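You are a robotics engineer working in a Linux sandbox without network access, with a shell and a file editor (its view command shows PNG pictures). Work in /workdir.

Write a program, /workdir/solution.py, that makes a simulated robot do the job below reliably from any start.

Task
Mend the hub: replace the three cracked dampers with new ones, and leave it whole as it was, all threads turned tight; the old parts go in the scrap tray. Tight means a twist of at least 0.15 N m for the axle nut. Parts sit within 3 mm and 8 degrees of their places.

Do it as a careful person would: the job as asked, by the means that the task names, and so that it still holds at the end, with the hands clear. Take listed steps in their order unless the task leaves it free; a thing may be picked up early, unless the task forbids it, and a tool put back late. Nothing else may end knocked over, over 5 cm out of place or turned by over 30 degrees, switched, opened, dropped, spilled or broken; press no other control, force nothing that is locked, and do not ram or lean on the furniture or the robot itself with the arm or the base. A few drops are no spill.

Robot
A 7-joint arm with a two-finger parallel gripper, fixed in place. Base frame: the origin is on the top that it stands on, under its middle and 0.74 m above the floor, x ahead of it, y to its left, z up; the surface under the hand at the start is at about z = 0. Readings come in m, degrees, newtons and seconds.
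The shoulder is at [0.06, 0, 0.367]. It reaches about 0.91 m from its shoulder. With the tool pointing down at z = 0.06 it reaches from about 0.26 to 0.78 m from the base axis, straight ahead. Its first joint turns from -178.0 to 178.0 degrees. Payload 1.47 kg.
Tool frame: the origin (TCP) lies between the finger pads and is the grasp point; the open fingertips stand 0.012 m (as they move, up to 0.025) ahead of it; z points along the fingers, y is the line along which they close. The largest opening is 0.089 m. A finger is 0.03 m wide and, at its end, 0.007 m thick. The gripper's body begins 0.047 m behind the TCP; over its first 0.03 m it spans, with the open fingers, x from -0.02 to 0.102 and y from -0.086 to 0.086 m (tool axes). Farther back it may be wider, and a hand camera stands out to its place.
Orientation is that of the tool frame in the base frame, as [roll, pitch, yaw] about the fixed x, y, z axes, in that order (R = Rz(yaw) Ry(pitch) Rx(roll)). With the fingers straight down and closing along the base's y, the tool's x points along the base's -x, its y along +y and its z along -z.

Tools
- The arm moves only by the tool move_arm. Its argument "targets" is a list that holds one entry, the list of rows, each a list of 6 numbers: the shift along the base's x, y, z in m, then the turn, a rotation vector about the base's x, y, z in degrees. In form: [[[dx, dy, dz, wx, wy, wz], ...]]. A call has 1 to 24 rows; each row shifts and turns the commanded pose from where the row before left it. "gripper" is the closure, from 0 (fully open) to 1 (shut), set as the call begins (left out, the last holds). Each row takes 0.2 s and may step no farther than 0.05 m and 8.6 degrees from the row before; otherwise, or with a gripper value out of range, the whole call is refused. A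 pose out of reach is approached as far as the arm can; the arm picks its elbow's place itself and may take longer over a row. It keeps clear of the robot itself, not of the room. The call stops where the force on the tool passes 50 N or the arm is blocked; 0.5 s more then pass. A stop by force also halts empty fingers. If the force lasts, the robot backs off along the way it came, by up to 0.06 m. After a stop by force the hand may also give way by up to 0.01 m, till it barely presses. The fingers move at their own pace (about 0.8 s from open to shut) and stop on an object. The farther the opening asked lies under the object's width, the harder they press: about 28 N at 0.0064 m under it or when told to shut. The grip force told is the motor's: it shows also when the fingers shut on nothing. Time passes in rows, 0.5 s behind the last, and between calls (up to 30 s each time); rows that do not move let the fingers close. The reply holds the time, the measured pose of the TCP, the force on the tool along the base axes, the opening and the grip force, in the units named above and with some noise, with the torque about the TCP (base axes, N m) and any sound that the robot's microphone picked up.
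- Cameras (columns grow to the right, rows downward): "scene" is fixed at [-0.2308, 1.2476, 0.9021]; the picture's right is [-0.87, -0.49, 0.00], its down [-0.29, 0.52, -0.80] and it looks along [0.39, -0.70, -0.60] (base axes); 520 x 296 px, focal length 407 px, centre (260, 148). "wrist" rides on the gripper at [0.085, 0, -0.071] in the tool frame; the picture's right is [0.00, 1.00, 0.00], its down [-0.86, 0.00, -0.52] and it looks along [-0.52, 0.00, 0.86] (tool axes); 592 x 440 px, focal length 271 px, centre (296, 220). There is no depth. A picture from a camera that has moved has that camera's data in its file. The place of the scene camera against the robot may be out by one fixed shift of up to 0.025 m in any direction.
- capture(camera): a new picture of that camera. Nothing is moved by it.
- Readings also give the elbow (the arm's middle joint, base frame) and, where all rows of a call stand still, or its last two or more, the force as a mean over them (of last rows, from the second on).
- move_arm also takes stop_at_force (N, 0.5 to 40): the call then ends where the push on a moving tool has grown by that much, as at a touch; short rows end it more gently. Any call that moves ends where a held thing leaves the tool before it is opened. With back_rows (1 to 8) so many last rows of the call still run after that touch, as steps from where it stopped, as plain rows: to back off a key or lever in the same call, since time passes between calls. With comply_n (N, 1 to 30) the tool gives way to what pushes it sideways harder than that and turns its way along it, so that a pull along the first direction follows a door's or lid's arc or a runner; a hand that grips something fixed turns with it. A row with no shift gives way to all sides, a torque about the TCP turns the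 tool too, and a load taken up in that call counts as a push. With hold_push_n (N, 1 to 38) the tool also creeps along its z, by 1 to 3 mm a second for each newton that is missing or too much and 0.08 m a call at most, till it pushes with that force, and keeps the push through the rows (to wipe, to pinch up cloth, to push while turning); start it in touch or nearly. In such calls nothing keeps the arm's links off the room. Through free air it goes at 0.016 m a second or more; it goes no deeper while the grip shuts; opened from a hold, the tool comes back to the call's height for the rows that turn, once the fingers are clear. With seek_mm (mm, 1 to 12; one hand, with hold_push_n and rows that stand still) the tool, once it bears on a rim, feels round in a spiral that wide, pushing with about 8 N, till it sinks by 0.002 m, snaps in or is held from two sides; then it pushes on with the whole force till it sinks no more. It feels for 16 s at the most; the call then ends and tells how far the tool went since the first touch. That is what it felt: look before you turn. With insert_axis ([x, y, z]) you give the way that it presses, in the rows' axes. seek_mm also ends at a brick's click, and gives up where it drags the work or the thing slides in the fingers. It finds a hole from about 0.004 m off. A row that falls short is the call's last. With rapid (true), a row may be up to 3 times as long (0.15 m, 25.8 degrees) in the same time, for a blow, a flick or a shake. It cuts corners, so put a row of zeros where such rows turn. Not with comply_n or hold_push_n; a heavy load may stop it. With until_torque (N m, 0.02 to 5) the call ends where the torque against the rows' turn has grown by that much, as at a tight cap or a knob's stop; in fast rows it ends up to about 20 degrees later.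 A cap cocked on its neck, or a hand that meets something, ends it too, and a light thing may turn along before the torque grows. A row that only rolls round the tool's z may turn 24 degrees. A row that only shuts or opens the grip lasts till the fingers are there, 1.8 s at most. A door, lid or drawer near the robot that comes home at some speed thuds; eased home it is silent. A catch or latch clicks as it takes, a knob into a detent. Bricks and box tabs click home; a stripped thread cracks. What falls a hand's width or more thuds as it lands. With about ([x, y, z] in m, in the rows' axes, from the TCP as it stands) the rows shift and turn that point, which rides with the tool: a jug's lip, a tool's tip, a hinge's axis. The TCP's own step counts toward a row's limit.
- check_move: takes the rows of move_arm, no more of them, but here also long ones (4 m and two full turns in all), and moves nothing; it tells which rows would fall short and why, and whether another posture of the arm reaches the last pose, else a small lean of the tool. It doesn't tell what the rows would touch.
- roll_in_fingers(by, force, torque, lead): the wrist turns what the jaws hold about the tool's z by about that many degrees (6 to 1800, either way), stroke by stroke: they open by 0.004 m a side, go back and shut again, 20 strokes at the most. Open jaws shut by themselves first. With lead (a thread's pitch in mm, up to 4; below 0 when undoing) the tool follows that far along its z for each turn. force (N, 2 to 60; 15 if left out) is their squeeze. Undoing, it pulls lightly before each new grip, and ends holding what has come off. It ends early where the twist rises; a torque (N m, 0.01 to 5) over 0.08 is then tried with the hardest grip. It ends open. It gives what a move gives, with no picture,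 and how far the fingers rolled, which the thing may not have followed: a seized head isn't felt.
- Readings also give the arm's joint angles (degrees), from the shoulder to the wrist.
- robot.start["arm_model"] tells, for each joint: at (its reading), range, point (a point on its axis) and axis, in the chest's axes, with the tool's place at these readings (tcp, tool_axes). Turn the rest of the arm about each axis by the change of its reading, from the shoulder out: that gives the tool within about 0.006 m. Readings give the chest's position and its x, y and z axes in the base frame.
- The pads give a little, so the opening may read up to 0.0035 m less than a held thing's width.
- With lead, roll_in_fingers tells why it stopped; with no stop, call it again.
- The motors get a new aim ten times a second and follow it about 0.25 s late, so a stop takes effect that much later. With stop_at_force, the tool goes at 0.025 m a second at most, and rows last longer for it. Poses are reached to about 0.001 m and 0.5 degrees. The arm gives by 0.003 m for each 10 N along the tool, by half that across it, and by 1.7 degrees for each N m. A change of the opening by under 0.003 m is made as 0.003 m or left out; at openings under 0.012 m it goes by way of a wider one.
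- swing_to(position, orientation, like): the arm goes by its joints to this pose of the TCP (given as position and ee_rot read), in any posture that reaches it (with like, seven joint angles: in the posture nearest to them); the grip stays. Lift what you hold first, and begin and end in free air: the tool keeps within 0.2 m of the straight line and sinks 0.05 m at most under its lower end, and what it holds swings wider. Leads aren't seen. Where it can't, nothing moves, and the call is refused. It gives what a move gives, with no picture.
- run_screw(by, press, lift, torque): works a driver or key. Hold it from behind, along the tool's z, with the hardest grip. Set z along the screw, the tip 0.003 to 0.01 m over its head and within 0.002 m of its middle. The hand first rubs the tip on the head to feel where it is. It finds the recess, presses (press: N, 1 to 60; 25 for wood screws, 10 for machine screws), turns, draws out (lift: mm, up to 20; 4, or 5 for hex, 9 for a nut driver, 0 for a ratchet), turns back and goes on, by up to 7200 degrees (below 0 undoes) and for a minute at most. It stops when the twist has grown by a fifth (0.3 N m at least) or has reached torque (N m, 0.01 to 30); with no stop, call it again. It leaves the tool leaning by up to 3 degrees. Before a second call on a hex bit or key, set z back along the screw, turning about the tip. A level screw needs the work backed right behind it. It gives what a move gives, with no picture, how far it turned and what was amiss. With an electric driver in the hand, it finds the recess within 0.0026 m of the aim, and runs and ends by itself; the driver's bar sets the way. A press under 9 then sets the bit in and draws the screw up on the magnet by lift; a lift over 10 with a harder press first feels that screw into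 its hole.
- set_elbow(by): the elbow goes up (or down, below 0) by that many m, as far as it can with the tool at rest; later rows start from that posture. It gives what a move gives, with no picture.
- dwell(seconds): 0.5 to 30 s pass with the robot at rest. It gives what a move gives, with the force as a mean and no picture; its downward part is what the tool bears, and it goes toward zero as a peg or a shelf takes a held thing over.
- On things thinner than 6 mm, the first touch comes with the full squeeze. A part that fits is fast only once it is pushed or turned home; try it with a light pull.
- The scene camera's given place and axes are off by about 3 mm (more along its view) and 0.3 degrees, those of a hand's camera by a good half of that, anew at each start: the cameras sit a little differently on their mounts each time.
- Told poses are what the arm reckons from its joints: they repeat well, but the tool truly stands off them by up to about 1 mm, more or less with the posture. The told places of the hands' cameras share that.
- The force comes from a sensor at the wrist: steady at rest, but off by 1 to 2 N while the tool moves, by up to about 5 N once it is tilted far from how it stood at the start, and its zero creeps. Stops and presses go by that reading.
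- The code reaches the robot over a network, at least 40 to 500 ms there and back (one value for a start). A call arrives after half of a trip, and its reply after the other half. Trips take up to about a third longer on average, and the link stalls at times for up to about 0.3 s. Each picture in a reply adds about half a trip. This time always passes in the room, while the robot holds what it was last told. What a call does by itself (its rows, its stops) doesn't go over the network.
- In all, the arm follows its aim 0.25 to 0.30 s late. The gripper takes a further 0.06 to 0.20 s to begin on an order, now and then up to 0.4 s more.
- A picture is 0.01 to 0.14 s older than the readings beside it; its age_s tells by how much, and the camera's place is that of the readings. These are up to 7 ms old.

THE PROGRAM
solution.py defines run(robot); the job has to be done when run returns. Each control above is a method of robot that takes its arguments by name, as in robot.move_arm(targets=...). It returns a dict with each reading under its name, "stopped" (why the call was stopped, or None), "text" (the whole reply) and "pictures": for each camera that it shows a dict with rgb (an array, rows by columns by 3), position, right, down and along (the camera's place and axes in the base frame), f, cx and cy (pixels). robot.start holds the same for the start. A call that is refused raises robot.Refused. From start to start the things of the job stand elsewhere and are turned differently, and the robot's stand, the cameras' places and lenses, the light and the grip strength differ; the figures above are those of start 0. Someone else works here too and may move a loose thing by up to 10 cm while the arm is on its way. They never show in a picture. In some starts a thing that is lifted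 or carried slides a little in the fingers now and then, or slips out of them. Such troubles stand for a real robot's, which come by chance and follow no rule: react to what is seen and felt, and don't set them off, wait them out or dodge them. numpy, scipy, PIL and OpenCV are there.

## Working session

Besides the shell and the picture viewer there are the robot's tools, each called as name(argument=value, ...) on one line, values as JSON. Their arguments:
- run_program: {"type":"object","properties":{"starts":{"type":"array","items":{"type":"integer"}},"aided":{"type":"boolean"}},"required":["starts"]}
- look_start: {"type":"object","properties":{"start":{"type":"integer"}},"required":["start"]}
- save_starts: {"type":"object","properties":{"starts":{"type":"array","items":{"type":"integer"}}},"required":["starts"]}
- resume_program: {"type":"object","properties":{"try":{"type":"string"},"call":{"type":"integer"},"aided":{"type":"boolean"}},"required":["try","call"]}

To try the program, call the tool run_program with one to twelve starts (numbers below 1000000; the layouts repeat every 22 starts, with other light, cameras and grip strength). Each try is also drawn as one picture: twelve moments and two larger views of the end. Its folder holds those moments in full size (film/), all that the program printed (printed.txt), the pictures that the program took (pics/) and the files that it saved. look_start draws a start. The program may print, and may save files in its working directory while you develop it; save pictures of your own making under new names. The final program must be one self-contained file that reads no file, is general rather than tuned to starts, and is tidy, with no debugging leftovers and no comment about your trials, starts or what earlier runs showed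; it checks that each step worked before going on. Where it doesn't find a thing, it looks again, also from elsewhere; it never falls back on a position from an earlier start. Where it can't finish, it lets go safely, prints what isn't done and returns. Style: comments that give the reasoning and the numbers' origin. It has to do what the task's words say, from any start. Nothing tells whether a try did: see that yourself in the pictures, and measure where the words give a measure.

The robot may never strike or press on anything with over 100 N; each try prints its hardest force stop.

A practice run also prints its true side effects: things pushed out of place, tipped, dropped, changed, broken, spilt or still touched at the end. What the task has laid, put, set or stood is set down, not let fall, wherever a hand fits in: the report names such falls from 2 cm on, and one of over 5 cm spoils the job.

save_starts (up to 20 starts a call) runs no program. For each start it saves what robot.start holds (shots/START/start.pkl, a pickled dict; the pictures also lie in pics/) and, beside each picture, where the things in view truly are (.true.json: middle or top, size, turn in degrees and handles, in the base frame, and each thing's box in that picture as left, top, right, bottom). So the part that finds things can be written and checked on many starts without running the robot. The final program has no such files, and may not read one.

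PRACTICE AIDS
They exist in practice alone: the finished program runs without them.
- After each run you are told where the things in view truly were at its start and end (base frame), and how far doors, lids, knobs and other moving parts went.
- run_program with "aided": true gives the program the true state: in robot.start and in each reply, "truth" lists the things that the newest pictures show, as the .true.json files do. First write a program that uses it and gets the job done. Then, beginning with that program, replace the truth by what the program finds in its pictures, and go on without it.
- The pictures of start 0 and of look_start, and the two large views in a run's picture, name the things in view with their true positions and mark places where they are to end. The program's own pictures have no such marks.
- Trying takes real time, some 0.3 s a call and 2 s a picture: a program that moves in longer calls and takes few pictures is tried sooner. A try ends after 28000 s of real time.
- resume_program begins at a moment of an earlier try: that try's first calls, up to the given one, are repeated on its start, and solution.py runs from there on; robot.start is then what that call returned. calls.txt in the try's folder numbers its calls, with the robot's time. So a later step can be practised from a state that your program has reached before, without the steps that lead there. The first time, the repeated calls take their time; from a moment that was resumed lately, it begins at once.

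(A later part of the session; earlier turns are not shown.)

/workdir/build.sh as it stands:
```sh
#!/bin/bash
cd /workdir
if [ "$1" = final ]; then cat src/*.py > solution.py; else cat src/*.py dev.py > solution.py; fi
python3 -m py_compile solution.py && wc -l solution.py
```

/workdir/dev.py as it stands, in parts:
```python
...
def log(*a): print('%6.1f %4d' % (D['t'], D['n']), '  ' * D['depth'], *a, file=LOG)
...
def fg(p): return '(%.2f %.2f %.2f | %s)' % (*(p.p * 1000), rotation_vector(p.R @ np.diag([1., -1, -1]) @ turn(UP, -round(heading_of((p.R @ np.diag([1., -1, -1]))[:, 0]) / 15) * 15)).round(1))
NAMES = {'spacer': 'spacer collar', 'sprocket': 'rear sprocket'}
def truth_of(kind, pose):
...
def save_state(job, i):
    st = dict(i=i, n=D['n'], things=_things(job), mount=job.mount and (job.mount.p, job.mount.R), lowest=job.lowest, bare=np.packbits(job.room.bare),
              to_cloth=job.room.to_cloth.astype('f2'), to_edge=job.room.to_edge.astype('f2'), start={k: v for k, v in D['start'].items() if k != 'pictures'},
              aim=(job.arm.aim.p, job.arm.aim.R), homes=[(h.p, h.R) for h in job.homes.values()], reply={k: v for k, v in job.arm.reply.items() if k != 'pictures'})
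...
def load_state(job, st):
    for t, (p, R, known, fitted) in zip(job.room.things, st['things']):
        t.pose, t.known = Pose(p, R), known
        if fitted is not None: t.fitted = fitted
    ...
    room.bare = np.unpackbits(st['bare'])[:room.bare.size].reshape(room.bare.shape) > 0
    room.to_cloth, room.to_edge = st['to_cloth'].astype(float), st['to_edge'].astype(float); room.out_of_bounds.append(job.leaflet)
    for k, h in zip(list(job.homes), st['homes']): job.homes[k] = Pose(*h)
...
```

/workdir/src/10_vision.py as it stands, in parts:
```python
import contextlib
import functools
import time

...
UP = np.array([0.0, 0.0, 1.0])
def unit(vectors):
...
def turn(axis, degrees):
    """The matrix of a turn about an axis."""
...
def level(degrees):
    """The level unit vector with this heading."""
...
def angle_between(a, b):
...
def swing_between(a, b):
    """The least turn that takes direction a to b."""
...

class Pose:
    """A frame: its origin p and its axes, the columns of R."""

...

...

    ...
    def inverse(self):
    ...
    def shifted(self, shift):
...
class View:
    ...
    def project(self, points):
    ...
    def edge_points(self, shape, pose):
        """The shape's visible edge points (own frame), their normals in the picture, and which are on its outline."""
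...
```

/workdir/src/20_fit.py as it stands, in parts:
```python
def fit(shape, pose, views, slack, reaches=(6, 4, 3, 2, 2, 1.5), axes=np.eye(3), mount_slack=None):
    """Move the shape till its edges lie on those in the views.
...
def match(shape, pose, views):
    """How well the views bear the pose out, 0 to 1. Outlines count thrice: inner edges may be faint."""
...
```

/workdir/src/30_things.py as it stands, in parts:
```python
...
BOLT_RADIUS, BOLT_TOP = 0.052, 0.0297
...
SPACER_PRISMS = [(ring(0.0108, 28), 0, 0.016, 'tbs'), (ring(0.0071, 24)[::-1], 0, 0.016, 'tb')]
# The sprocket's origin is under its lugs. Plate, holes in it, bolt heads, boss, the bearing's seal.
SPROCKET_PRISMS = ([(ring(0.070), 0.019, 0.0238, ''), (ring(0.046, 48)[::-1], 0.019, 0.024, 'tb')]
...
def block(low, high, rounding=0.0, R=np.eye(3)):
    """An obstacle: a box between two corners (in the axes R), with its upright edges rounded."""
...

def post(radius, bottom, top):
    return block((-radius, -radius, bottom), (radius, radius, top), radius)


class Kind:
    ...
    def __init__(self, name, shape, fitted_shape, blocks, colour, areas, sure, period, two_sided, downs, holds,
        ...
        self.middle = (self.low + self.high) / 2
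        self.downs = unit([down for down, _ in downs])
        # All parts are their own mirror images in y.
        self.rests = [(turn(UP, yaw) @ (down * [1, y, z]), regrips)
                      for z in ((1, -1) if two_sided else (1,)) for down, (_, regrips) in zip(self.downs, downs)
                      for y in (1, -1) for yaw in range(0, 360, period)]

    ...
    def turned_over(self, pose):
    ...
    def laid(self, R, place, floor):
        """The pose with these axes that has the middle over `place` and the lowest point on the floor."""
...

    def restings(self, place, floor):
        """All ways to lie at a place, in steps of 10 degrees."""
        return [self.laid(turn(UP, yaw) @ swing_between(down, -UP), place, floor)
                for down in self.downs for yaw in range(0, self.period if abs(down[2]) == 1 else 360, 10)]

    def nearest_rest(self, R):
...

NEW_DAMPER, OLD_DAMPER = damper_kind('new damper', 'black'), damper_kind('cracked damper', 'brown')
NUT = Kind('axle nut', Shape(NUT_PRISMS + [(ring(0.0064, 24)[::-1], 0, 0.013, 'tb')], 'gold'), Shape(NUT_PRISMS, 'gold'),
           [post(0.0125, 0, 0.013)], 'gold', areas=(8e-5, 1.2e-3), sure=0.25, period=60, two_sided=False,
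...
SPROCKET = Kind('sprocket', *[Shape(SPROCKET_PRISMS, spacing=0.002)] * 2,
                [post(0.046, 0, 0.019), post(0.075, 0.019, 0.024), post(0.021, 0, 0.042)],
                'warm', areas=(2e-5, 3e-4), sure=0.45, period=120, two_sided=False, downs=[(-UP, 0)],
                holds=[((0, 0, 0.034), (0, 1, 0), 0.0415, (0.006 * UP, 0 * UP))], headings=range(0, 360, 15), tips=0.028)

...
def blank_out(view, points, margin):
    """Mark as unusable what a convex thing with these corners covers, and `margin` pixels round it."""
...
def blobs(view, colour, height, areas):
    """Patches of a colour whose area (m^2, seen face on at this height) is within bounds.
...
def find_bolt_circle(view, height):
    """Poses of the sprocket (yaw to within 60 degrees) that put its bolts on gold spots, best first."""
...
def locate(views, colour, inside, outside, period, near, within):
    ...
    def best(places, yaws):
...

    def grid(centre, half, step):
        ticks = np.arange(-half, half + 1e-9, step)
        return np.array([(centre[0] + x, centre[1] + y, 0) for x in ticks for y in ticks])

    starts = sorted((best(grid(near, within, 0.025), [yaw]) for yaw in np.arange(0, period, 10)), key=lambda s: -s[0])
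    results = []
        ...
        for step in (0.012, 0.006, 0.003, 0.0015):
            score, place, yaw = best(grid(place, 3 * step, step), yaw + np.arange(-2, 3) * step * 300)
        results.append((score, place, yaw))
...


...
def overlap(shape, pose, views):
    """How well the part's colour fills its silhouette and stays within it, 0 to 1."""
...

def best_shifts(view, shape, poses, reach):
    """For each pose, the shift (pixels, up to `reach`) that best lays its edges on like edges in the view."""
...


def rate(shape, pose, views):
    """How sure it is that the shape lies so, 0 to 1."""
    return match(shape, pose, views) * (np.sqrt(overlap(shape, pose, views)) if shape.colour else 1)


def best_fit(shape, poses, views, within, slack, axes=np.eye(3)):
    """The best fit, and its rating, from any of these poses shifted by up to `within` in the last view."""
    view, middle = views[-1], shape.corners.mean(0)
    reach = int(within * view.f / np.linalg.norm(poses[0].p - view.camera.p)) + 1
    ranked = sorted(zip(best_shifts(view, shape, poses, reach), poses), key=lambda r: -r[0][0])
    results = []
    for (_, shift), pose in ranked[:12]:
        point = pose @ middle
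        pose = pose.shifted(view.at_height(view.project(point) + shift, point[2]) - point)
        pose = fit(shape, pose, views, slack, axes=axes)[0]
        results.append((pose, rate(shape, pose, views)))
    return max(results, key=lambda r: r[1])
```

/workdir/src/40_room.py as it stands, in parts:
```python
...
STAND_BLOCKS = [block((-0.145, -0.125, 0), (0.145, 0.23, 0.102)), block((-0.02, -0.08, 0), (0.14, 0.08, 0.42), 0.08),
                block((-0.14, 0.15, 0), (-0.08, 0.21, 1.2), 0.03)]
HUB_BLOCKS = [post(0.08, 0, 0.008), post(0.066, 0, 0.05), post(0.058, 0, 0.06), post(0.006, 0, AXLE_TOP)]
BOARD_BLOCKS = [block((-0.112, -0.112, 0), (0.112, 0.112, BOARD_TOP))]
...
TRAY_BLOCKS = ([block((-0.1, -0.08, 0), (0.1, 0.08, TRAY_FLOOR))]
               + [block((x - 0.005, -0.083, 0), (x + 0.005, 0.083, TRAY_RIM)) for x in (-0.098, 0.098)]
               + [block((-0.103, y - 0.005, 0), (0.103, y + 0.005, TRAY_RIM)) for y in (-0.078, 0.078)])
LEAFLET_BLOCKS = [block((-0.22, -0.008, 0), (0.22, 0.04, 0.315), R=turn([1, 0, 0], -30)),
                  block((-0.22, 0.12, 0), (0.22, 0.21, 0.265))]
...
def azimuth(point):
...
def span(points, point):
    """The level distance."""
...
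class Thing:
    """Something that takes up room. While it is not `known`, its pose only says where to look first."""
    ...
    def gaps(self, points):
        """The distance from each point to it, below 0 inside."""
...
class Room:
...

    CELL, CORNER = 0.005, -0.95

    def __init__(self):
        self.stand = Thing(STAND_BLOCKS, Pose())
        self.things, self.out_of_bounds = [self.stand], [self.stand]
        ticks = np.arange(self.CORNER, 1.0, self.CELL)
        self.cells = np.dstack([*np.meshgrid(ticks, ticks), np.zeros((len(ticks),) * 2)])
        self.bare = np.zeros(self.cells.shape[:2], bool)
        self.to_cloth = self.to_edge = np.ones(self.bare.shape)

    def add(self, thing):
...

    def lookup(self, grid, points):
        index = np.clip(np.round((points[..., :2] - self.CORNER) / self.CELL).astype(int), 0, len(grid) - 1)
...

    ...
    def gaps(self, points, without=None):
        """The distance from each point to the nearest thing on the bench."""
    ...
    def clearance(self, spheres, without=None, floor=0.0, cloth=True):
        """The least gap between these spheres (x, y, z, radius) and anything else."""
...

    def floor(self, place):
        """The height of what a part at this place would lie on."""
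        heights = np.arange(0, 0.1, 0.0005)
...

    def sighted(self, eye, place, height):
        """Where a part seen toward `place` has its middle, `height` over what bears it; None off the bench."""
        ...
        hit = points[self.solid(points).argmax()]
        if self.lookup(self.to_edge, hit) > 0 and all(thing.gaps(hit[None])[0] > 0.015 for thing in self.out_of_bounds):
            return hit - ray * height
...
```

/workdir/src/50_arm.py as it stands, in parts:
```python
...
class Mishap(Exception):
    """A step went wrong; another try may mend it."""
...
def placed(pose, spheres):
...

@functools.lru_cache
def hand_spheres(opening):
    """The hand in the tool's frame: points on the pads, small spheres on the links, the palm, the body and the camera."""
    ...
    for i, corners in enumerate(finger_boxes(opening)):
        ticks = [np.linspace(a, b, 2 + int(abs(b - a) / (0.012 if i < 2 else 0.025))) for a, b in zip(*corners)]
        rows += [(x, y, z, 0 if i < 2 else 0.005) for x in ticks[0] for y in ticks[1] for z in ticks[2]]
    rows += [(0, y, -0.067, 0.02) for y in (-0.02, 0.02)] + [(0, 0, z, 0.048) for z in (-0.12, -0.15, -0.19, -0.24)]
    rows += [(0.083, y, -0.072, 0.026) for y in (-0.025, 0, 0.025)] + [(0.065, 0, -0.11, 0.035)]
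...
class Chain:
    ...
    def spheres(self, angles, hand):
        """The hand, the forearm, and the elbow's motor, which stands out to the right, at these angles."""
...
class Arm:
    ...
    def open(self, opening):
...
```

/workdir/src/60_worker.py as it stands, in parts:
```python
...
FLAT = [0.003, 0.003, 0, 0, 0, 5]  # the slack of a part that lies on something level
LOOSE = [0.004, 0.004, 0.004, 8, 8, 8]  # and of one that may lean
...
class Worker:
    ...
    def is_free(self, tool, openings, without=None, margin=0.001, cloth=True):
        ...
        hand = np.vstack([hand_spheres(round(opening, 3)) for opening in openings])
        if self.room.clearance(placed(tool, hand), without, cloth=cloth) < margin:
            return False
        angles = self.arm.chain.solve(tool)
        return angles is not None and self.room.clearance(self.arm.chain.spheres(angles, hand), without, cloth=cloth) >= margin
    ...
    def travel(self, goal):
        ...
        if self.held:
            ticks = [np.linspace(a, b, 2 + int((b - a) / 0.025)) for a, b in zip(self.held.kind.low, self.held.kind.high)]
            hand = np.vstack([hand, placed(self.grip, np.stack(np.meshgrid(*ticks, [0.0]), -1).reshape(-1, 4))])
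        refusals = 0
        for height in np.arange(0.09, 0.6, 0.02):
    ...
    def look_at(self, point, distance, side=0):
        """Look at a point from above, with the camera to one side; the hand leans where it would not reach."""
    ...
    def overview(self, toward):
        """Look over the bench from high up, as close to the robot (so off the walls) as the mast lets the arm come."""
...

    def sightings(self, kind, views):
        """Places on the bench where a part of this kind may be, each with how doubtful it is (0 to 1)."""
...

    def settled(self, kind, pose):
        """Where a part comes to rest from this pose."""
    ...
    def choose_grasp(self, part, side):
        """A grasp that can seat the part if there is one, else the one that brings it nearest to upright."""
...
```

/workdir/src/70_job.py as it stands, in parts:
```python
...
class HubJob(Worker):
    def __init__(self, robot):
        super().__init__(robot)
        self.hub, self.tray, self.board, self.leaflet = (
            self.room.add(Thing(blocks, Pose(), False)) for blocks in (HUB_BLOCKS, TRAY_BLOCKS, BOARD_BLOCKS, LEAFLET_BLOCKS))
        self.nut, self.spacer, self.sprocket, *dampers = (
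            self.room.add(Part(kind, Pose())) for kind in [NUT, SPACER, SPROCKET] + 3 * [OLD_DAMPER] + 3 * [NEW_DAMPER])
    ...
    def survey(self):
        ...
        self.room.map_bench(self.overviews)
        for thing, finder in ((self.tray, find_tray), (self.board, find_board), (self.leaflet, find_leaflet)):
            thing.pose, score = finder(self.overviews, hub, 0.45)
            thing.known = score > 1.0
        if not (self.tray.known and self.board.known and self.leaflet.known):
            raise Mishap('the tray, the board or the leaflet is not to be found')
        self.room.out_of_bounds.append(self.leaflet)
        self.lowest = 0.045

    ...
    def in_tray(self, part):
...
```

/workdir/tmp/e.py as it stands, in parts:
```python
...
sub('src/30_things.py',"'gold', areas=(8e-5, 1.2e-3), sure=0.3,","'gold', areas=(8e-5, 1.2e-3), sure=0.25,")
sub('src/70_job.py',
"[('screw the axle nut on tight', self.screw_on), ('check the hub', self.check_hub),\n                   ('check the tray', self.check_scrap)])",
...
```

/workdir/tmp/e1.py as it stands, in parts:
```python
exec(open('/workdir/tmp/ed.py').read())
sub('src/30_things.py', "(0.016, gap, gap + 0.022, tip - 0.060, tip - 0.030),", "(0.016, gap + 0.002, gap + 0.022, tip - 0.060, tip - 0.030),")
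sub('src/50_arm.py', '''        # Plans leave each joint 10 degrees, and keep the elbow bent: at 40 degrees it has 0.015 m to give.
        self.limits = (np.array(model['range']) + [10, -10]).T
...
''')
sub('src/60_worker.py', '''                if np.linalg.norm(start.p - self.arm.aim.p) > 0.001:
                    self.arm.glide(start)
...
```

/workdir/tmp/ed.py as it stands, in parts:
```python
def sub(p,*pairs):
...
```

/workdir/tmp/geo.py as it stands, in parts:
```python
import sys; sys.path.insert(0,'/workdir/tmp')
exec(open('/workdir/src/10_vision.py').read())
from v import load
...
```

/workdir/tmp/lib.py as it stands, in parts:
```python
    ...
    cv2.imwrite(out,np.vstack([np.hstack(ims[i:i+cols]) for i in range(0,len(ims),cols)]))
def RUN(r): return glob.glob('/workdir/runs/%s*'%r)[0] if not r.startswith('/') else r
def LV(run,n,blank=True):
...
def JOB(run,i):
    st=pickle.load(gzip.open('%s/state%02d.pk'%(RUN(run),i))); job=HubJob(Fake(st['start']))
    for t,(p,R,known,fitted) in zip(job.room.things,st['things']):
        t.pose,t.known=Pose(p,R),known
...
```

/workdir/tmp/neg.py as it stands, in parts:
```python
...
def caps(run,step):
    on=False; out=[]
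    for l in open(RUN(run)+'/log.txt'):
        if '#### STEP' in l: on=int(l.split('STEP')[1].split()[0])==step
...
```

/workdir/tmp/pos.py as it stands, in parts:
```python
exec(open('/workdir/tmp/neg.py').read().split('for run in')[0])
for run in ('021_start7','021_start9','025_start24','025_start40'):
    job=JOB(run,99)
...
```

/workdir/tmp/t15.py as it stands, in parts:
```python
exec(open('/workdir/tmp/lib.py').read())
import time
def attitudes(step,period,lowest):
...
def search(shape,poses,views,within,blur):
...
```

View /workdir/tmp/a.png

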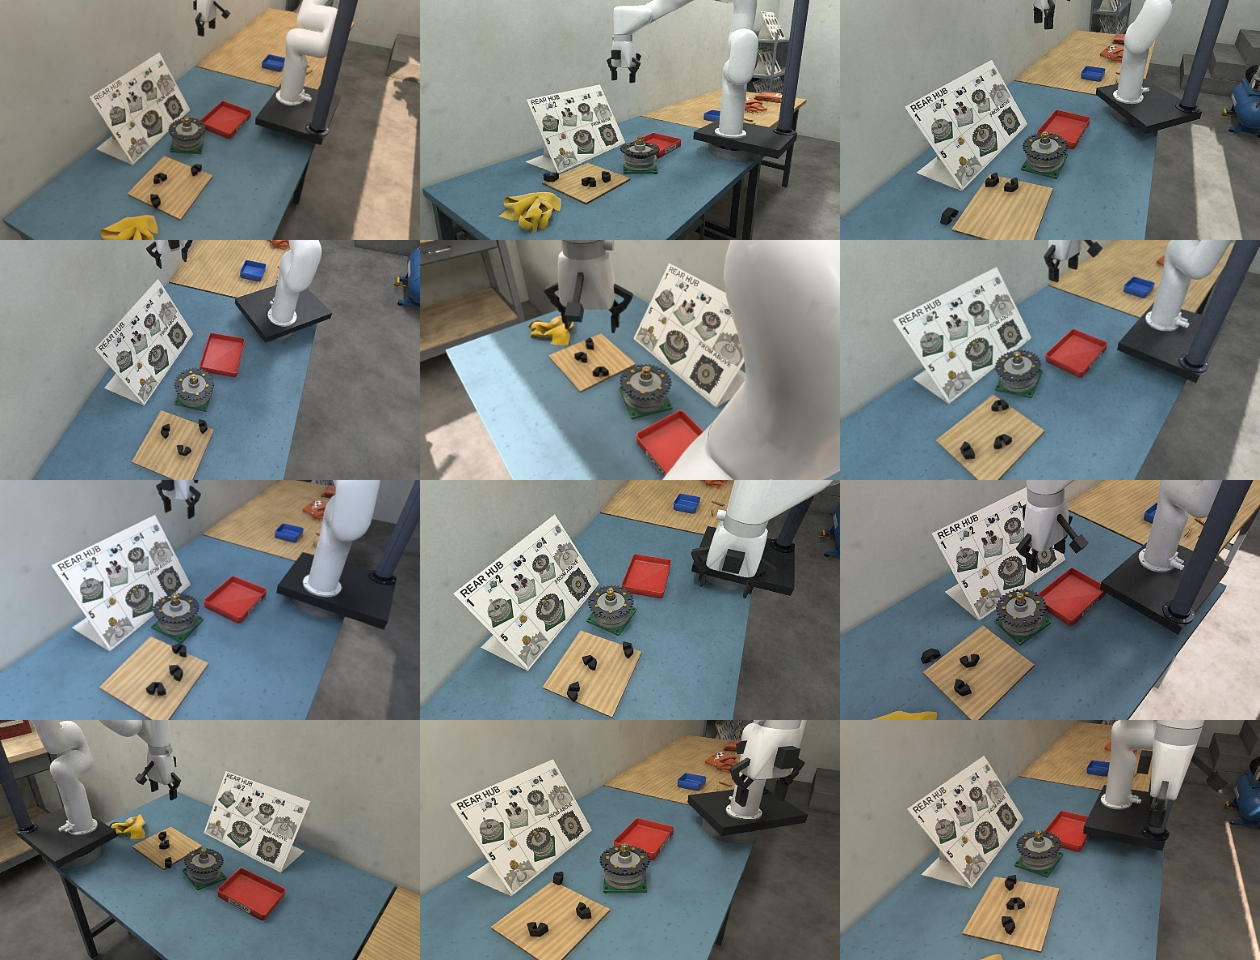

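```bash
cd /workdir && cp -r src tmp/src_before_search && cat > tmp/e2.py <<'EOF'
exec(open('/workdir/tmp/ed.py').read())
s=open('/workdir/src/30_things.py').read()
a=s.index('def best_shifts'); 
s=s[:a]+'''def rate(shape, pose, views):
    """How sure it is that the shape lies so, 0 to 1."""
    return match(shape, pose, views) * (np.sqrt(overlap(shape, pose, views)) if shape.colour else 1)


def edge_maps(view, blur):
    """For twelve directions in the picture, how much of an edge across each lies within `blur` pixels."""
    dx, dy = (cv2.Sobel(view.smoothed, cv2.CV_32F, *order) / 8 for order in ((1, 0), (0, 1)))
    gain = view.usable / (20 + np.linalg.norm(view.smoothed, axis=2))
    for angle in np.arange(12) * np.pi / 12:
        along, across = (np.linalg.norm(dx * np.cos(a) + dy * np.sin(a), axis=2) * gain for a in (angle, angle + np.pi / 2))
        contrast = np.maximum(along - 1.5 * across, 0)
        sharp = contrast ** 2 / (contrast ** 2 + 0.05 ** 2)
        yield cv2.GaussianBlur(cv2.dilate(sharp, np.ones((2 * blur,) * 2)), (0, 0), blur)


def best_fit(shape, poses, views, within, slack, axes=np.eye(3), rise=0.0, blur=1):
    """The best fit, and its rating, from any of these poses shifted by up to `within` aside and `rise` up or down.

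    Each pose is first shifted to where its edges lie best on like edges in the views; the best 20 are then fitted.
    """
    middle = np.mean([pose @ shape.corners.mean(0) for pose in poses], axis=0)
    shifts = np.vstack([square(z * UP, within, 0.001 * blur) for z in ticks(rise, 0.001 * blur)])
    scorers = []
    for view in views:
        offsets = np.round(view.project(middle + shifts) - view.project(middle)).astype(int)
        reach = min(np.abs(offsets).max(), 150)
        scorers.append((view, [np.pad(edges, reach) for edges in edge_maps(view, blur)], 2 * reach + 1,
                        np.clip(offsets, -reach, reach).T + reach))
    ranked = []
    for pose in poses:
        scores = 0
        for view, maps, size, (columns, rows) in scorers:
            points, normals, outline = (column[::blur] for column in view.edge_points(shape, pose))
            bins = np.round(np.arctan2(normals[:, 1], normals[:, 0]) * 12 / np.pi).astype(int) % 12
            weights, total = (1 + 2 * outline).tolist(), np.zeros((size, size), np.float32)
            for (u, v), k, weight in zip(view.project(pose @ points).round().astype(int).tolist(), bins, weights):
                total += weight * maps[k][v:v + size, u:u + size]
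            scores = scores + total[rows, columns] / (sum(weights) + 20 / blur)
        ranked.append((scores.max(), pose.shifted(shifts[scores.argmax()])))
    fitted = [fit(shape, pose, views, slack, axes=axes)[0] for _, pose in sorted(ranked, key=lambda r: -r[0])[:20]]
    return max(((pose, rate(shape, pose, views)) for pose in fitted), key=lambda r: r[1])
'''
open('/workdir/src/30_things.py','w').write(s)
sub('src/30_things.py', '''    def grid(centre, half, step):
        ticks = np.arange(-half, half + 1e-9, step)
        return np.array([(centre[0] + x, centre[1] + y, 0) for x in ticks for y in ticks])

    starts = sorted((best(grid(near, within, 0.025), [yaw])''', '''    starts = sorted((best(square(near, within, 0.025), [yaw])''',
'best(grid(place, 3 * step, step), yaw + np.arange(-2, 3) * step * 300)', 'best(square(place, 3 * step, step), yaw + np.arange(-2, 3) * step * 300)',
'''    def restings(self, place, floor):
        """All ways to lie at a place, in steps of 10 degrees."""
        return [self.laid(turn(UP, yaw) @ swing_between(down, -UP), place, floor)
                for down in self.downs for yaw in range(0, self.period if abs(down[2]) == 1 else 360, 10)]
''','''    def attitudes(self, place):
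        """All ways to stand or lean with the middle at a place, in steps of 15 degrees."""
        return [Pose(place, turn(level(side), tilt) @ turn(UP, yaw)) @ Pose(-self.middle)
                for tilt in range(0, 91 if self.two_sided else 181, 15)
                for side in np.linspace(0, 360, max(1, round(24 * np.sin(np.radians(tilt)))), endpoint=False)
                for yaw in range(0, self.period, 15)]
''','''        self.downs = unit([down for down, _ in downs])
        # All parts are their own mirror images in y.
        self.rests = [(turn(UP, yaw) @ (down * [1, y, z]), regrips)
                      for z in ((1, -1) if two_sided else (1,)) for down, (_, regrips) in zip(self.downs, downs)
''','''        # All parts are their own mirror images in y.
        self.rests = [(turn(UP, yaw) @ (unit(down) * [1, y, z]), regrips)
                      for z in ((1, -1) if two_sided else (1,)) for down, regrips in downs
''','''                [post(0.046, 0, 0.019), post(0.075, 0.019, 0.024), post(0.021, 0, 0.042)],
''','''                [post(0.046, 0, 0.019), post(0.075, 0.019, 0.024), post(0.021, 0, 0.042)]
                + [post(0.006, 0.024, BOLT_TOP, BOLT_RADIUS * level(a)) for a in range(0, 360, 60)],
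''','''def post(radius, bottom, top):
    return block((-radius, -radius, bottom), (radius, radius, top), radius)
''','''def post(radius, bottom, top, at=(0, 0, 0)):
    return block(np.add(at, (-radius, -radius, bottom)), np.add(at, (radius, radius, top)), radius)
''')
sub('src/10_vision.py','''class Pose:
''','''def ticks(half, step):
    """Steps both ways from 0, up to `half`."""
    count = int(half / step + 1e-6)
    return step * np.arange(-count, count + 1)


def square(centre, half, step):
    """A level grid of points round a centre."""
    return centre + np.array([(x, y, 0) for x in ticks(half, step) for y in ticks(half, step)])


class Pose:
''')
sub('src/40_room.py','''    CELL, CORNER = 0.005, -0.95

    def __init__(self):
        self.stand = Thing(STAND_BLOCKS, Pose())
        self.things, self.out_of_bounds = [self.stand], [self.stand]
        ticks = np.arange(self.CORNER, 1.0, self.CELL)
        self.cells = np.dstack([*np.meshgrid(ticks, ticks), np.zeros((len(ticks),) * 2)])
''','''    CELL, CORNER = 0.005, -0.95

    def __init__(self):
        self.stand, self.leaflet = Thing(STAND_BLOCKS, Pose()), Thing(LEAFLET_BLOCKS, Pose(), False)
        self.things = [self.stand, self.leaflet]
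        lines = np.arange(self.CORNER, 1.0, self.CELL)
        self.cells = np.dstack([*np.meshgrid(lines, lines), np.zeros((len(lines),) * 2)])
''',"for thing in self.out_of_bounds):","for thing in (self.stand, self.leaflet)):",
'''    def floor(self, place):
''','''    def meets_wall(self, spheres):
        """Whether any sphere stands out over the bench's edge behind the leaflet, where the wall is."""
        behind = (self.leaflet.pose.inverse() @ spheres[:, :3])[:, 1] > 0.1
        return (behind & (self.lookup(self.to_edge, spheres) <= spheres[:, 3])).any()

    def floor(self, place):
''')
sub('src/50_arm.py','''        ticks = [np.linspace(a, b, 2 + int(abs(b - a) / (0.012 if i < 2 else 0.025))) for a, b in zip(*corners)]
        rows += [(x, y, z, 0 if i < 2 else 0.005) for x in ticks[0] for y in ticks[1] for z in ticks[2]]
''','''        rows += filled(*corners, *((0.012, 0) if i < 2 else (0.025, 0.005)))
''','''@functools.lru_cache
def hand_spheres''','''def filled(low, high, spacing, radius):
    """Spheres all through a box."""
    xs, ys, zs = (np.linspace(a, b, 2 + int(abs(b - a) / spacing)) for a, b in zip(low, high))
    return [(x, y, z, radius) for x in xs for y in ys for z in zs]


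@functools.lru_cache
def hand_spheres''')
s=open('/workdir/src/60_worker.py').read()
a=s.index('    def sightings'); b=s.index('    def settled')
s=s[:a]+'''    def without_known(self, kind, views):
        """The views with the parts of this kind blanked out whose places are known."""
        views = [copy.deepcopy(view) for view in views if view]
        for part in self.room.parts():
            if part.kind is kind:
                for view in views:
                    blank_out(view, part.pose @ kind.shape.corners, 1)
        return views

    def sightings(self, kind, views):
        """Places on the bench where a part of this kind may be, each with how doubtful it is (0 to 1)."""
        for view in self.without_known(kind, views):
            if kind is SPROCKET:
                seen = [(pose @ kind.middle, 1) for z in (0, 0.03, 0.06) for pose in find_bolt_circle(view, z)[:1]]
            else:
                seen = [(self.room.sighted(view.camera.p, place, kind.middle[2]), share)
                        for place, share in blobs(view, kind.colour, kind.middle[2], kind.areas)]
            yield from ((place, 1 - share) for place, share in seen if place is not None)

    def find(self, part, views=()):
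        """Look for a part: in these views, round where it was last, then over the whole bench."""
        guess, passed = part.middle * [1, 1, 0], [other.middle for other in self.room.parts()]

        def is_in(views, most_doubt):
            seen = sorted(self.sightings(part.kind, views), key=lambda s: span(s[0], guess) + 0.5 * s[1])
            for place in [place for place, doubt in seen if doubt <= most_doubt][:12]:
                if all(span(place, other) > 0.015 for other in passed):
                    passed.append(place)
                    if self.examine(part, place):
                        return True
            return False

        # Against the hub a part may make no patch of its own: there it is combed out by its edges.
        if not (is_in(views, 0.5) or any(is_in([self.look_at(guess, 0.33, side)], 0.5) for side in (0, 90))
                or self.examine(part, guess, 0.08, margin=0.15)
                or is_in([self.overview(azimuth(guess) + side) for side in (0, -35, 35)], 1.0)
                or self.examine(part, guess, 0.08)):
            raise Mishap(f'the {part.kind.name} is not to be found')

    def examine(self, part, centre, spread=0.0, margin=0.0):
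        """Look round a place from two sides, which gives height and lean too. Tells whether the part is there."""
        kind = part.kind
        views = self.without_known(kind, [self.look_at(centre, 0.2 + spread / 2, side) for side in (-60, 60)])
        options = []
        for place in square(centre, spread, 0.04) if views else []:
            place[2] = self.room.floor(place) + kind.middle[2] + 0.008
            pose, _ = best_fit(kind.shape, kind.attitudes(place), views, 0.02, LOOSE, rise=0.024, blur=2)
            # Top and bottom look much alike unless the height is held. It is likeliest that a part
            # lies flat and right way up, so the other ways have to fit better by some hundredths.
            for face in (pose, kind.turned_over(pose)):
                for start, slack, odds in ((self.settled(kind, face), FLAT, 1), (face, LOOSE, 0.9)):
                    option = fit(kind.shape, start, views, slack)[0]
                    options.append((rate(kind.shape, option, views) * (odds - 0.05 * (option.tilt > 120)), option))
        rating, pose = max(options, key=lambda option: option[0], default=(0, None))
        if rating > kind.sure + margin:
            part.pose, part.known, part.fitted = pose, True, False
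        return part.known

'''+s[b:]
open('/workdir/src/60_worker.py','w').write(s)
sub('src/60_worker.py','''            ticks = [np.linspace(a, b, 2 + int((b - a) / 0.025)) for a, b in zip(self.held.kind.low, self.held.kind.high)]
            hand = np.vstack([hand, placed(self.grip, np.stack(np.meshgrid(*ticks, [0.0]), -1).reshape(-1, 4))])
''','''            hand = np.vstack([hand, placed(self.grip, np.array(filled(self.held.kind.low, self.held.kind.high, 0.025, 0)))])
''','''        if self.room.clearance(placed(tool, hand), without, cloth=cloth) < margin:
            return False
''','''        if self.room.clearance(placed(tool, hand), without, cloth=cloth) < margin or self.room.meets_wall(placed(tool, hand)):
            return False
''')
sub('src/10_vision.py','import contextlib\n','import contextlib\nimport copy\n')
sub('src/40_room.py','''    def lookup(self''','''    def parts(self):
        """The parts whose places are known."""
        return [thing for thing in self.things if thing.known and isinstance(thing, Part)]

    def lookup(self''')
sub('src/70_job.py','''        self.hub, self.tray, self.board, self.leaflet = (
            self.room.add(Thing(blocks, Pose(), False)) for blocks in (HUB_BLOCKS, TRAY_BLOCKS, BOARD_BLOCKS, LEAFLET_BLOCKS))
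''','''        self.hub, self.tray, self.board = (
            self.room.add(Thing(blocks, Pose(), False)) for blocks in (HUB_BLOCKS, TRAY_BLOCKS, BOARD_BLOCKS))
''','''        for thing, finder in ((self.tray, find_tray), (self.board, find_board), (self.leaflet, find_leaflet)):
            thing.pose, score = finder(self.overviews, hub, 0.45)
            thing.known = score > 1.0
        if not (self.tray.known and self.board.known and self.leaflet.known):
            raise Mishap('the tray, the board or the leaflet is not to be found')
        self.room.out_of_bounds.append(self.leaflet)
''','''        for thing, finder in ((self.tray, find_tray), (self.board, find_board), (self.room.leaflet, find_leaflet)):
            thing.pose, score = finder(self.overviews, hub, 0.45)
            thing.known = score > 1.0
        if not (self.tray.known and self.board.known and self.room.leaflet.known):
            raise Mishap('the tray, the board or the leaflet is not to be found')
''')
sub('dev.py','; room.out_of_bounds.append(job.leaflet)','', "    for t, (p, R, known, fitted) in zip(job.room.things, st['things']):","    if 'v2' not in st: st['things'].insert(1, st['things'].pop(4))\n    for t, (p, R, known, fitted) in zip(job.room.things, st['things']):","st = dict(i=i,","st = dict(v2=1, i=i,")
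sub('tmp/lib.py','; room.out_of_bounds.append(job.leaflet)','', "    for t,(p,R,known,fitted) in zip","    if 'v2' not in st: st['things'].insert(1, st['things'].pop(4))\n    for t,(p,R,known,fitted) in zip")
EOF
python3 tmp/e2.py && ./build.sh && cat > tmp/exam.py <<'EOF'
# replay all examine calls of the given runs with the present code
exec(open('/workdir/tmp/lib.py').read())
import re,time
NAMES = {'spacer': 'spacer collar', 'sprocket': 'rear sprocket'}
def calls(run):
    L=open(run+'/log.txt').read().split('\n'); step=0
    for i,l in enumerate(L):
        m=re.search(r'#### STEP (\d+)',l)
        if m: step=int(m[1])
        m=re.search(r'^ *\S+ +\d+( +)examine (.*) \[(.*)\]',l)
        if m:
            ns=[]
            for k in L[i+1:]:
                if 'capture' in k: ns.append(int(k.split()[1]))
                if re.search(r' = (True|False)',k) or 'MISHAP' in k: break
            yield step,m[2],np.array(m[3].split(),float),ns,k
seen=set()
for run in sorted(sum([glob.glob('/workdir/runs/%s*'%r) for r in sys.argv[1:]],[])):
    for step,name,place,ns,old in calls(run):
        key=(run,name,*np.round(place[:2]/0.02))
        if not ns or key in seen: continue
        seen.add(key)
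        job=JOB(run,step); part=[p for p in job.homes if p.kind.name==name][0]
        if name=='new damper' and step<12: part=job.spares[min(step-2,2)]
        if name=='new damper' and step>=12: part=job.spares[step-12]
        if name=='cracked damper': part=job.cracked[min(step-9,2)]
        part.known=False
        vs=[LV(run,n) for n in ns]; it=iter(vs+[None]); job.look_at=lambda *a: next(it)
        t=time.time(); ok=job.examine(part,place.copy()); k=part.kind
        c=[x for x in vs[-1].d['truth'] if x['name']==NAMES.get(name,name) and 'centre' in x]
        tr=min(c,key=lambda x:np.linalg.norm(x['centre']-place)) if c else None
        there=tr is not None and span(np.array(tr['centre']),place)<0.025
        s='%s %d %s %s there=%d old=%s new=%d %.0fs'%(run[-11:],ns[0],name[:7],place.round(2),there,old.split('=')[1].split()[0][:1] if '=' in old else '?',ok,time.time()-t)
        if ok:
            s+=' r%.2f y%.0f t%.0f'%(rate(k.shape,part.pose,vs),part.pose.yaw,part.pose.tilt)
            if tr: s+=' | d=%s y%s t%s'%(((part.middle-tr['centre'])*1000).round(0),tr['yaw'],tr['tilt'])
        print(s,flush=True)
EOF
(python3 tmp/exam.py 024 > tmp/ex1.txt 2>&1 &) ; timeout 560 python3 tmp/exam.py 026 025 > tmp/ex2.txt 2>&1; cat tmp/ex1.txt tmp/ex2.txt | cut -c1-150
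```

```text
1853 solution.py
/024_start1 19 new dam [ 0.64 -0.26  0.02] there=1 old=T new=1 7s r0.75 y23 t0 | d=[-0.  1. -0.] y23.0 t0
/024_start1 23 new dam [ 0.57 -0.24  0.02] there=1 old=T new=1 7s r0.75 y-35 t0 | d=[ 0.  0. -0.] y-35.0 t0
/024_start1 27 new dam [ 0.7  -0.39  0.02] there=1 old=T new=1 7s r0.72 y-130 t0 | d=[ 0.  0. -0.] y-131.0 t0
024_start10 19 new dam [ 0.34 -0.75  0.02] there=1 old=T new=1 8s r0.88 y159 t0 | d=[-0.  1. -0.] y159.0 t0
024_start10 23 new dam [ 0.31 -0.63  0.02] there=1 old=T new=1 8s r0.82 y115 t0 | d=[-0.  1. -0.] y115.0 t0
024_start10 27 new dam [ 0.15 -0.69  0.01] there=1 old=T new=1 8s r0.83 y76 t17 | d=[0. 1. 0.] y76.0 t17
024_start11 23 new dam [0.24 0.56 0.02] there=1 old=T new=1 8s r0.89 y117 t0 | d=[ 1. -0. -0.] y117.0 t0
024_start11 27 new dam [0.22 0.63 0.02] there=1 old=T new=1 8s r0.83 y53 t0 | d=[ 0. -0. -0.] y53.0 t0
024_start11 33 new dam [0.3  0.48 0.02] there=1 old=T new=1 7s r0.82 y-177 t0 | d=[ 1. -0. -0.] y-177.0 t0
024_start13 19 new dam [0.34 0.6  0.02] there=1 old=T new=1 8s r0.83 y-89 t0 | d=[-1.  0. -0.] y-89.0 t0
024_start13 23 new dam [0.39 0.5  0.02] there=1 old=T new=1 8s r0.87 y78 t0 | d=[-0.  1. -0.] y78.0 t0
024_start13 27 new dam [0.46 0.47 0.02] there=1 old=T new=1 8s r0.85 y92 t0 | d=[-1.  0. -0.] y92.0 t0
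024_start14 20 new dam [0.28 0.73 0.02] there=1 old=T new=1 8s r0.86 y133 t0 | d=[ 1.  1. -0.] y132.0 t0
024_start14 24 new dam [0.3  0.65 0.02] there=1 old=T new=1 8s r0.79 y-122 t0 | d=[ 1.  0. -0.] y-122.0 t0
024_start14 28 new dam [0.4  0.62 0.02] there=1 old=T new=1 8s r0.83 y173 t19 | d=[ 1.  0. -1.] y173.0 t19
024_start16 20 new dam [-0.08  0.3   0.02] there=1 old=T new=1 3s r0.93 y91 t0 | d=[ 0. -1. -0.] y91.0 t0
024_start16 22 new dam [-0.    0.35  0.02] there=1 old=T new=1 8s r0.87 y-82 t0 | d=[ 0. -0. -0.] y-82.0 t0
024_start16 26 new dam [-0.03  0.43  0.02] there=1 old=T new=1 8s r0.85 y-132 t0 | d=[-0. -1. -0.] y-132.0 t0
024_start18 19 new dam [0.59 0.41 0.02] there=1 old=T new=1 7s r0.80 y-68 t0 | d=[-1.  1. -0.] y-68.0 t0
024_start18 23 new dam [0.6  0.28 0.02] there=1 old=T new=1 8s r0.84 y98 t0 | d=[-1.  1. -0.] y98.0 t0
024_start18 27 new dam [0.78 0.35 0.01] there=1 old=T new=1 8s r0.79 y20 t18 | d=[0. 2. 0.] y19.0 t18
024_start19 19 new dam [0.43 0.59 0.02] there=1 old=T new=1 7s r0.84 y10 t0 | d=[-0.  0. -0.] y10.0 t0
024_start19 23 new dam [0.48 0.55 0.02] there=1 old=T new=1 8s r0.84 y108 t0 | d=[ 0.  0. -0.] y108.0 t0
024_start19 27 new dam [0.58 0.56 0.01] there=1 old=T new=1 8s r0.79 y7 t21 | d=[ 0. -0. -0.] y6.0 t19
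024_start20 20 new dam [0.57 0.32 0.02] there=1 old=T new=1 8s r0.70 y127 t0 | d=[-0.  0. -0.] y127.0 t0
024_start20 24 new dam [0.71 0.33 0.02] there=1 old=T new=1 8s r0.74 y157 t0 | d=[-0.  0. -0.] y157.0 t0
024_start20 28 new dam [0.58 0.22 0.02] there=1 old=T new=1 8s r0.79 y62 t0 | d=[-0.  1. -0.] y62.0 t0
/024_start3 20 new dam [ 0.41 -0.62  0.02] there=1 old=T new=1 7s r0.82 y139 t0 | d=[-1. -1. -0.] y140.0 t0
/024_start3 24 new dam [ 0.32 -0.66  0.02] there=1 old=T new=1 8s r0.81 y54 t0 | d=[-0. -1. -0.] y54.0 t0
/024_start3 28 new dam [ 0.36 -0.52  0.02] there=1 old=T new=1 7s r0.84 y-101 t0 | d=[-1. -0. -0.] y-101.0 t0
/024_start6 19 new dam [ 0.64 -0.26  0.02] there=1 old=T new=1 8s r0.88 y26 t0 | d=[-0. -0. -0.] y26.0 t0
/024_start6 23 new dam [ 0.57 -0.25  0.02] there=1 old=T new=1 7s r0.87 y-18 t0 | d=[-0. -0. -0.] y-18.0 t0
/024_start6 27 new dam [ 0.5  -0.29  0.02] there=1 old=T new=1 7s r0.87 y2 t0 | d=[-0. -1. -0.] y2.0 t0
/024_start7 24 new dam [ 0.6  -0.32  0.02] there=1 old=T new=1 7s r0.84 y-19 t0 | d=[ 0.  0. -0.] y-19.0 t0
/024_start7 28 new dam [ 0.7  -0.32  0.02] there=1 old=T new=1 8s r0.82 y103 t0 | d=[ 0. -0. -0.] y103.0 t0
/024_start7 34 new dam [ 0.51 -0.23  0.02] there=1 old=T new=1 8s r0.84 y-51 t0 | d=[-1. -0. -0.] y-51.0 t0
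025_start24 21 new dam [0.65 0.23 0.02] there=1 old=T new=1 8s r0.77 y-66 t0 | d=[-0.  0. -0.] y-66.0 t0
025_start24 25 new dam [0.7  0.18 0.02] there=1 old=T new=1 7s r0.77 y-57 t0 | d=[-0.  0. -0.] y-57.0 t0
025_start24 29 new dam [0.84 0.26 0.01] there=1 old=T new=1 8s r0.74 y-130 t90 | d=[-1. -0.  0.] y-141.0 t90
025_start24 211 new dam [0.64 0.14 0.01] there=1 old=T new=1 8s r0.79 y-99 t90 | d=[-0.  0.  0.] y73.0 t90
025_start24 324 new dam [0.6  0.27 0.02] there=1 old=T new=1 8s r0.78 y98 t0 | d=[-1. -1. -0.] y98.0 t0
025_start30 23 new dam [0.26 0.65 0.02] there=1 old=T new=1 8s r0.69 y-34 t0 | d=[ 0. -0. -0.] y-33.0 t0
025_start30 27 new dam [0.21 0.72 0.02] there=1 old=T new=1 7s r0.75 y-83 t0 | d=[ 0.  0. -0.] y-83.0 t0
025_start30 33 new dam [0.37 0.72 0.01] there=1 old=T new=1 7s r0.67 y83 t90 | d=[ 1.  0. -1.] y112.0 t90
025_start40 21 new dam [0.58 0.41 0.02] there=1 old=T new=1 8s r0.66 y-68 t0 | d=[-1. -1. -0.] y-68.0 t0
025_start40 25 new dam [0.6  0.28 0.02] there=1 old=T new=1 8s r0.69 y98 t0 | d=[-1. -1. -0.] y98.0 t0
025_start40 29 new dam [0.77 0.34 0.01] there=1 old=T new=1 8s r0.70 y19 t19 | d=[-0. -0. -1.] y19.0 t18
025_start41 21 new dam [0.43 0.59 0.02] there=1 old=T new=1 8s r0.79 y10 t0 | d=[-1.  0. -0.] y10.0 t0
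025_start41 25 new dam [0.47 0.54 0.02] there=1 old=T new=1 7s r0.78 y108 t0 | d=[ 0.  1. -0.] y108.0 t0
025_start41 29 new dam [0.57 0.56 0.01] there=1 old=T new=1 8s r0.71 y7 t19 | d=[ 1.  0. -0.] y6.0 t19
026_start32 19 new dam [ 0.34 -0.76  0.02] there=1 old=T new=1 8s r0.83 y159 t0 | d=[-0.  0. -0.] y159.0 t0
026_start32 23 new dam [ 0.31 -0.63  0.02] there=1 old=T new=1 7s r0.79 y115 t0 | d=[-0.  1. -0.] y115.0 t0
026_start32 27 new dam [ 0.15 -0.69  0.01] there=1 old=T new=1 8s r0.79 y75 t17 | d=[ 0.  1. -0.] y76.0 t17
026_start32 148 axle nu [ 0.34 -0.44  0.01] there=1 old=T new=1 2s r0.60 y19 t0 | d=[-0.  0. -0.] y-41.0 t0
026_start32 173 spacer [ 0.04 -0.56  0.01] there=1 old=T new=1 1s r0.62 y-2 t0 | d=[-0.  1.  0.] y143.0 t0
026_start32 276 new dam [-0.17 -0.44  0.01] there=1 old=T new=1 7s r0.82 y-24 t0 | d=[-0. -0. -0.] y-24.0 t180
026_start32 318 new dam [ 0.25 -0.32  0.04] there=0 old=F new=0 8s
026_start32 324 new dam [ 0.24 -0.24  0.04] there=0 old=F new=0 8s
026_start32 334 new dam [ 0.18 -0.52  0.07] there=1 old=F new=1 8s r0.83 y-111 t48 | d=[ 0. -0. -1.] y-110.0 t132
026_start32 338 new dam [-0.43 -0.26  0.01] there=0 old=F new=0 8s
026_start33 21 new dam [0.24 0.56 0.02] there=1 old=T new=1 8s r0.84 y117 t0 | d=[-0. -0. -0.] y117.0 t0
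026_start33 25 new dam [0.23 0.63 0.02] there=1 old=T new=1 8s r0.83 y53 t0 | d=[-1. -1. -0.] y53.0 t0
026_start33 29 new dam [0.3  0.49 0.02] there=1 old=T new=1 8s r0.80 y-177 t0 | d=[-0. -0. -0.] y-177.0 t0
026_start33 156 axle nu [0.08 0.34 0.01] there=1 old=T new=1 2s r0.60 y20 t0 | d=[-1. -1. -0.] y80.0 t0
026_start36 19 new dam [0.28 0.73 0.02] there=1 old=T new=1 7s r0.77 y133 t0 | d=[-0.  1. -0.] y132.0 t0
026_start36 23 new dam [0.3  0.66 0.02] there=1 old=T new=1 8s r0.71 y-122 t0 | d=[-0.  1. -0.] y-122.0 t0
026_start36 27 new dam [0.39 0.62 0.02] there=1 old=T new=1 7s r0.73 y172 t19 | d=[ 0.  1. -1.] y173.0 t19
026_start36 140 spacer [0.39 0.43 0.01] there=1 old=T new=1 1s r0.58 y0 t0 | d=[-0.  1.  0.] y-78.0 t0
026_start36 276 new dam [0.02 0.43 0.04] there=0 old=F new=0 8s
026_start36 280 new dam [0.12 0.36 0.04] there=0 old=F new=0 7s
026_start36 286 new dam [0.19 0.3  0.02] there=0 old=F new=0 7s
026_start36 296 new dam [-0.02  0.42  0.01] there=1 old=T new=1 8s r0.70 y75 t90 | d=[-1.  0.  0.] y77.0 t90
026_start36 318 new dam [0.02 0.46 0.01] there=1 old=T new=1 8s r0.69 y137 t0 | d=[ 0.  0. -0.] y137.0 t0
026_start36 356 new dam [0.26 0.61 0.01] there=1 old=T new=1 8s r0.69 y75 t0 | d=[-0.  1. -0.] y75.0 t180
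026_start36 408 new dam [0.24 0.45 0.07] there=1 old=F new=1 8s r0.79 y-111 t63 | d=[ 0.  1. -1.] y-110.0 t62
026_start36 412 new dam [0.21 0.94 0.01] there=0 old=F new=0 6s
026_start36 431 new dam [0.24 0.45 0.07] there=1 old=F new=1 7s r0.78 y-111 t63 | d=[ 0.  1. -0.] y-110.0 t62
```

```bash
cd /workdir && cat > tmp/nograsp.py <<'EOF'
exec(open('/workdir/tmp/lib.py').read())
import time
rng=np.random.default_rng(int(sys.argv[1]))
cases=[('021_start7',12,'new damper'),('021_start9',12,'new damper'),('025_start24',9,'cracked damper'),('025_start40',9,'cracked damper'),('021_start7',17,'axle nut'),('025_start40',17,'axle nut'),('021_start9',16,'spacer')]
for it in range(int(sys.argv[2])):
    run,step,name=cases[it%len(cases)]
    job=JOB(run,step); part=[p for p in job.homes if p.kind.name==name][0]; k=part.kind
    a=job.hub.pose.p; b=job.tray.pose.p if 'crack' in name else part.middle
    part.known=False
    while True:
        place=a+(b-a)*rng.uniform(0,1)+rng.normal(0,0.05,3)
        down=k.rests[rng.integers(len(k.rests))][0]
        R=turn(UP,rng.uniform(0,360))@swing_between(down,-UP)
        pose=k.laid(R,place,job.room.floor(place)+0.0005)
        if job.room.gaps(pose@k.shape.corners).min()>0 and not job.in_tray(type('P',(),dict(known=True,middle=pose@k.middle))): break
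    part.pose,part.known,part.fitted=job.settled(k,pose),True,False
    t=time.time()
    try: g,w=job.choose_grasp(part,0); res='ok w%.3f lean %.0f'%(w,angle_between((part.pose@g).R[:,2],-UP))
    except Mishap as e: res='NONE'
    print(run[-8:],name,'r %.3f z %.3f tilt %.0f gap %.3f'%(span(part.middle,a),part.middle[2],part.pose.tilt,job.room.gaps(part.pose@k.shape.corners+0.012*UP,part).min()),res,'%.0fs'%(time.time()-t),flush=True)
EOF
nohup nice python3 tmp/nograsp.py 1 210 > tmp/nograsp.txt 2>&1 &
cd /workdir && ./build.sh
```

```text
1853 solution.py
```

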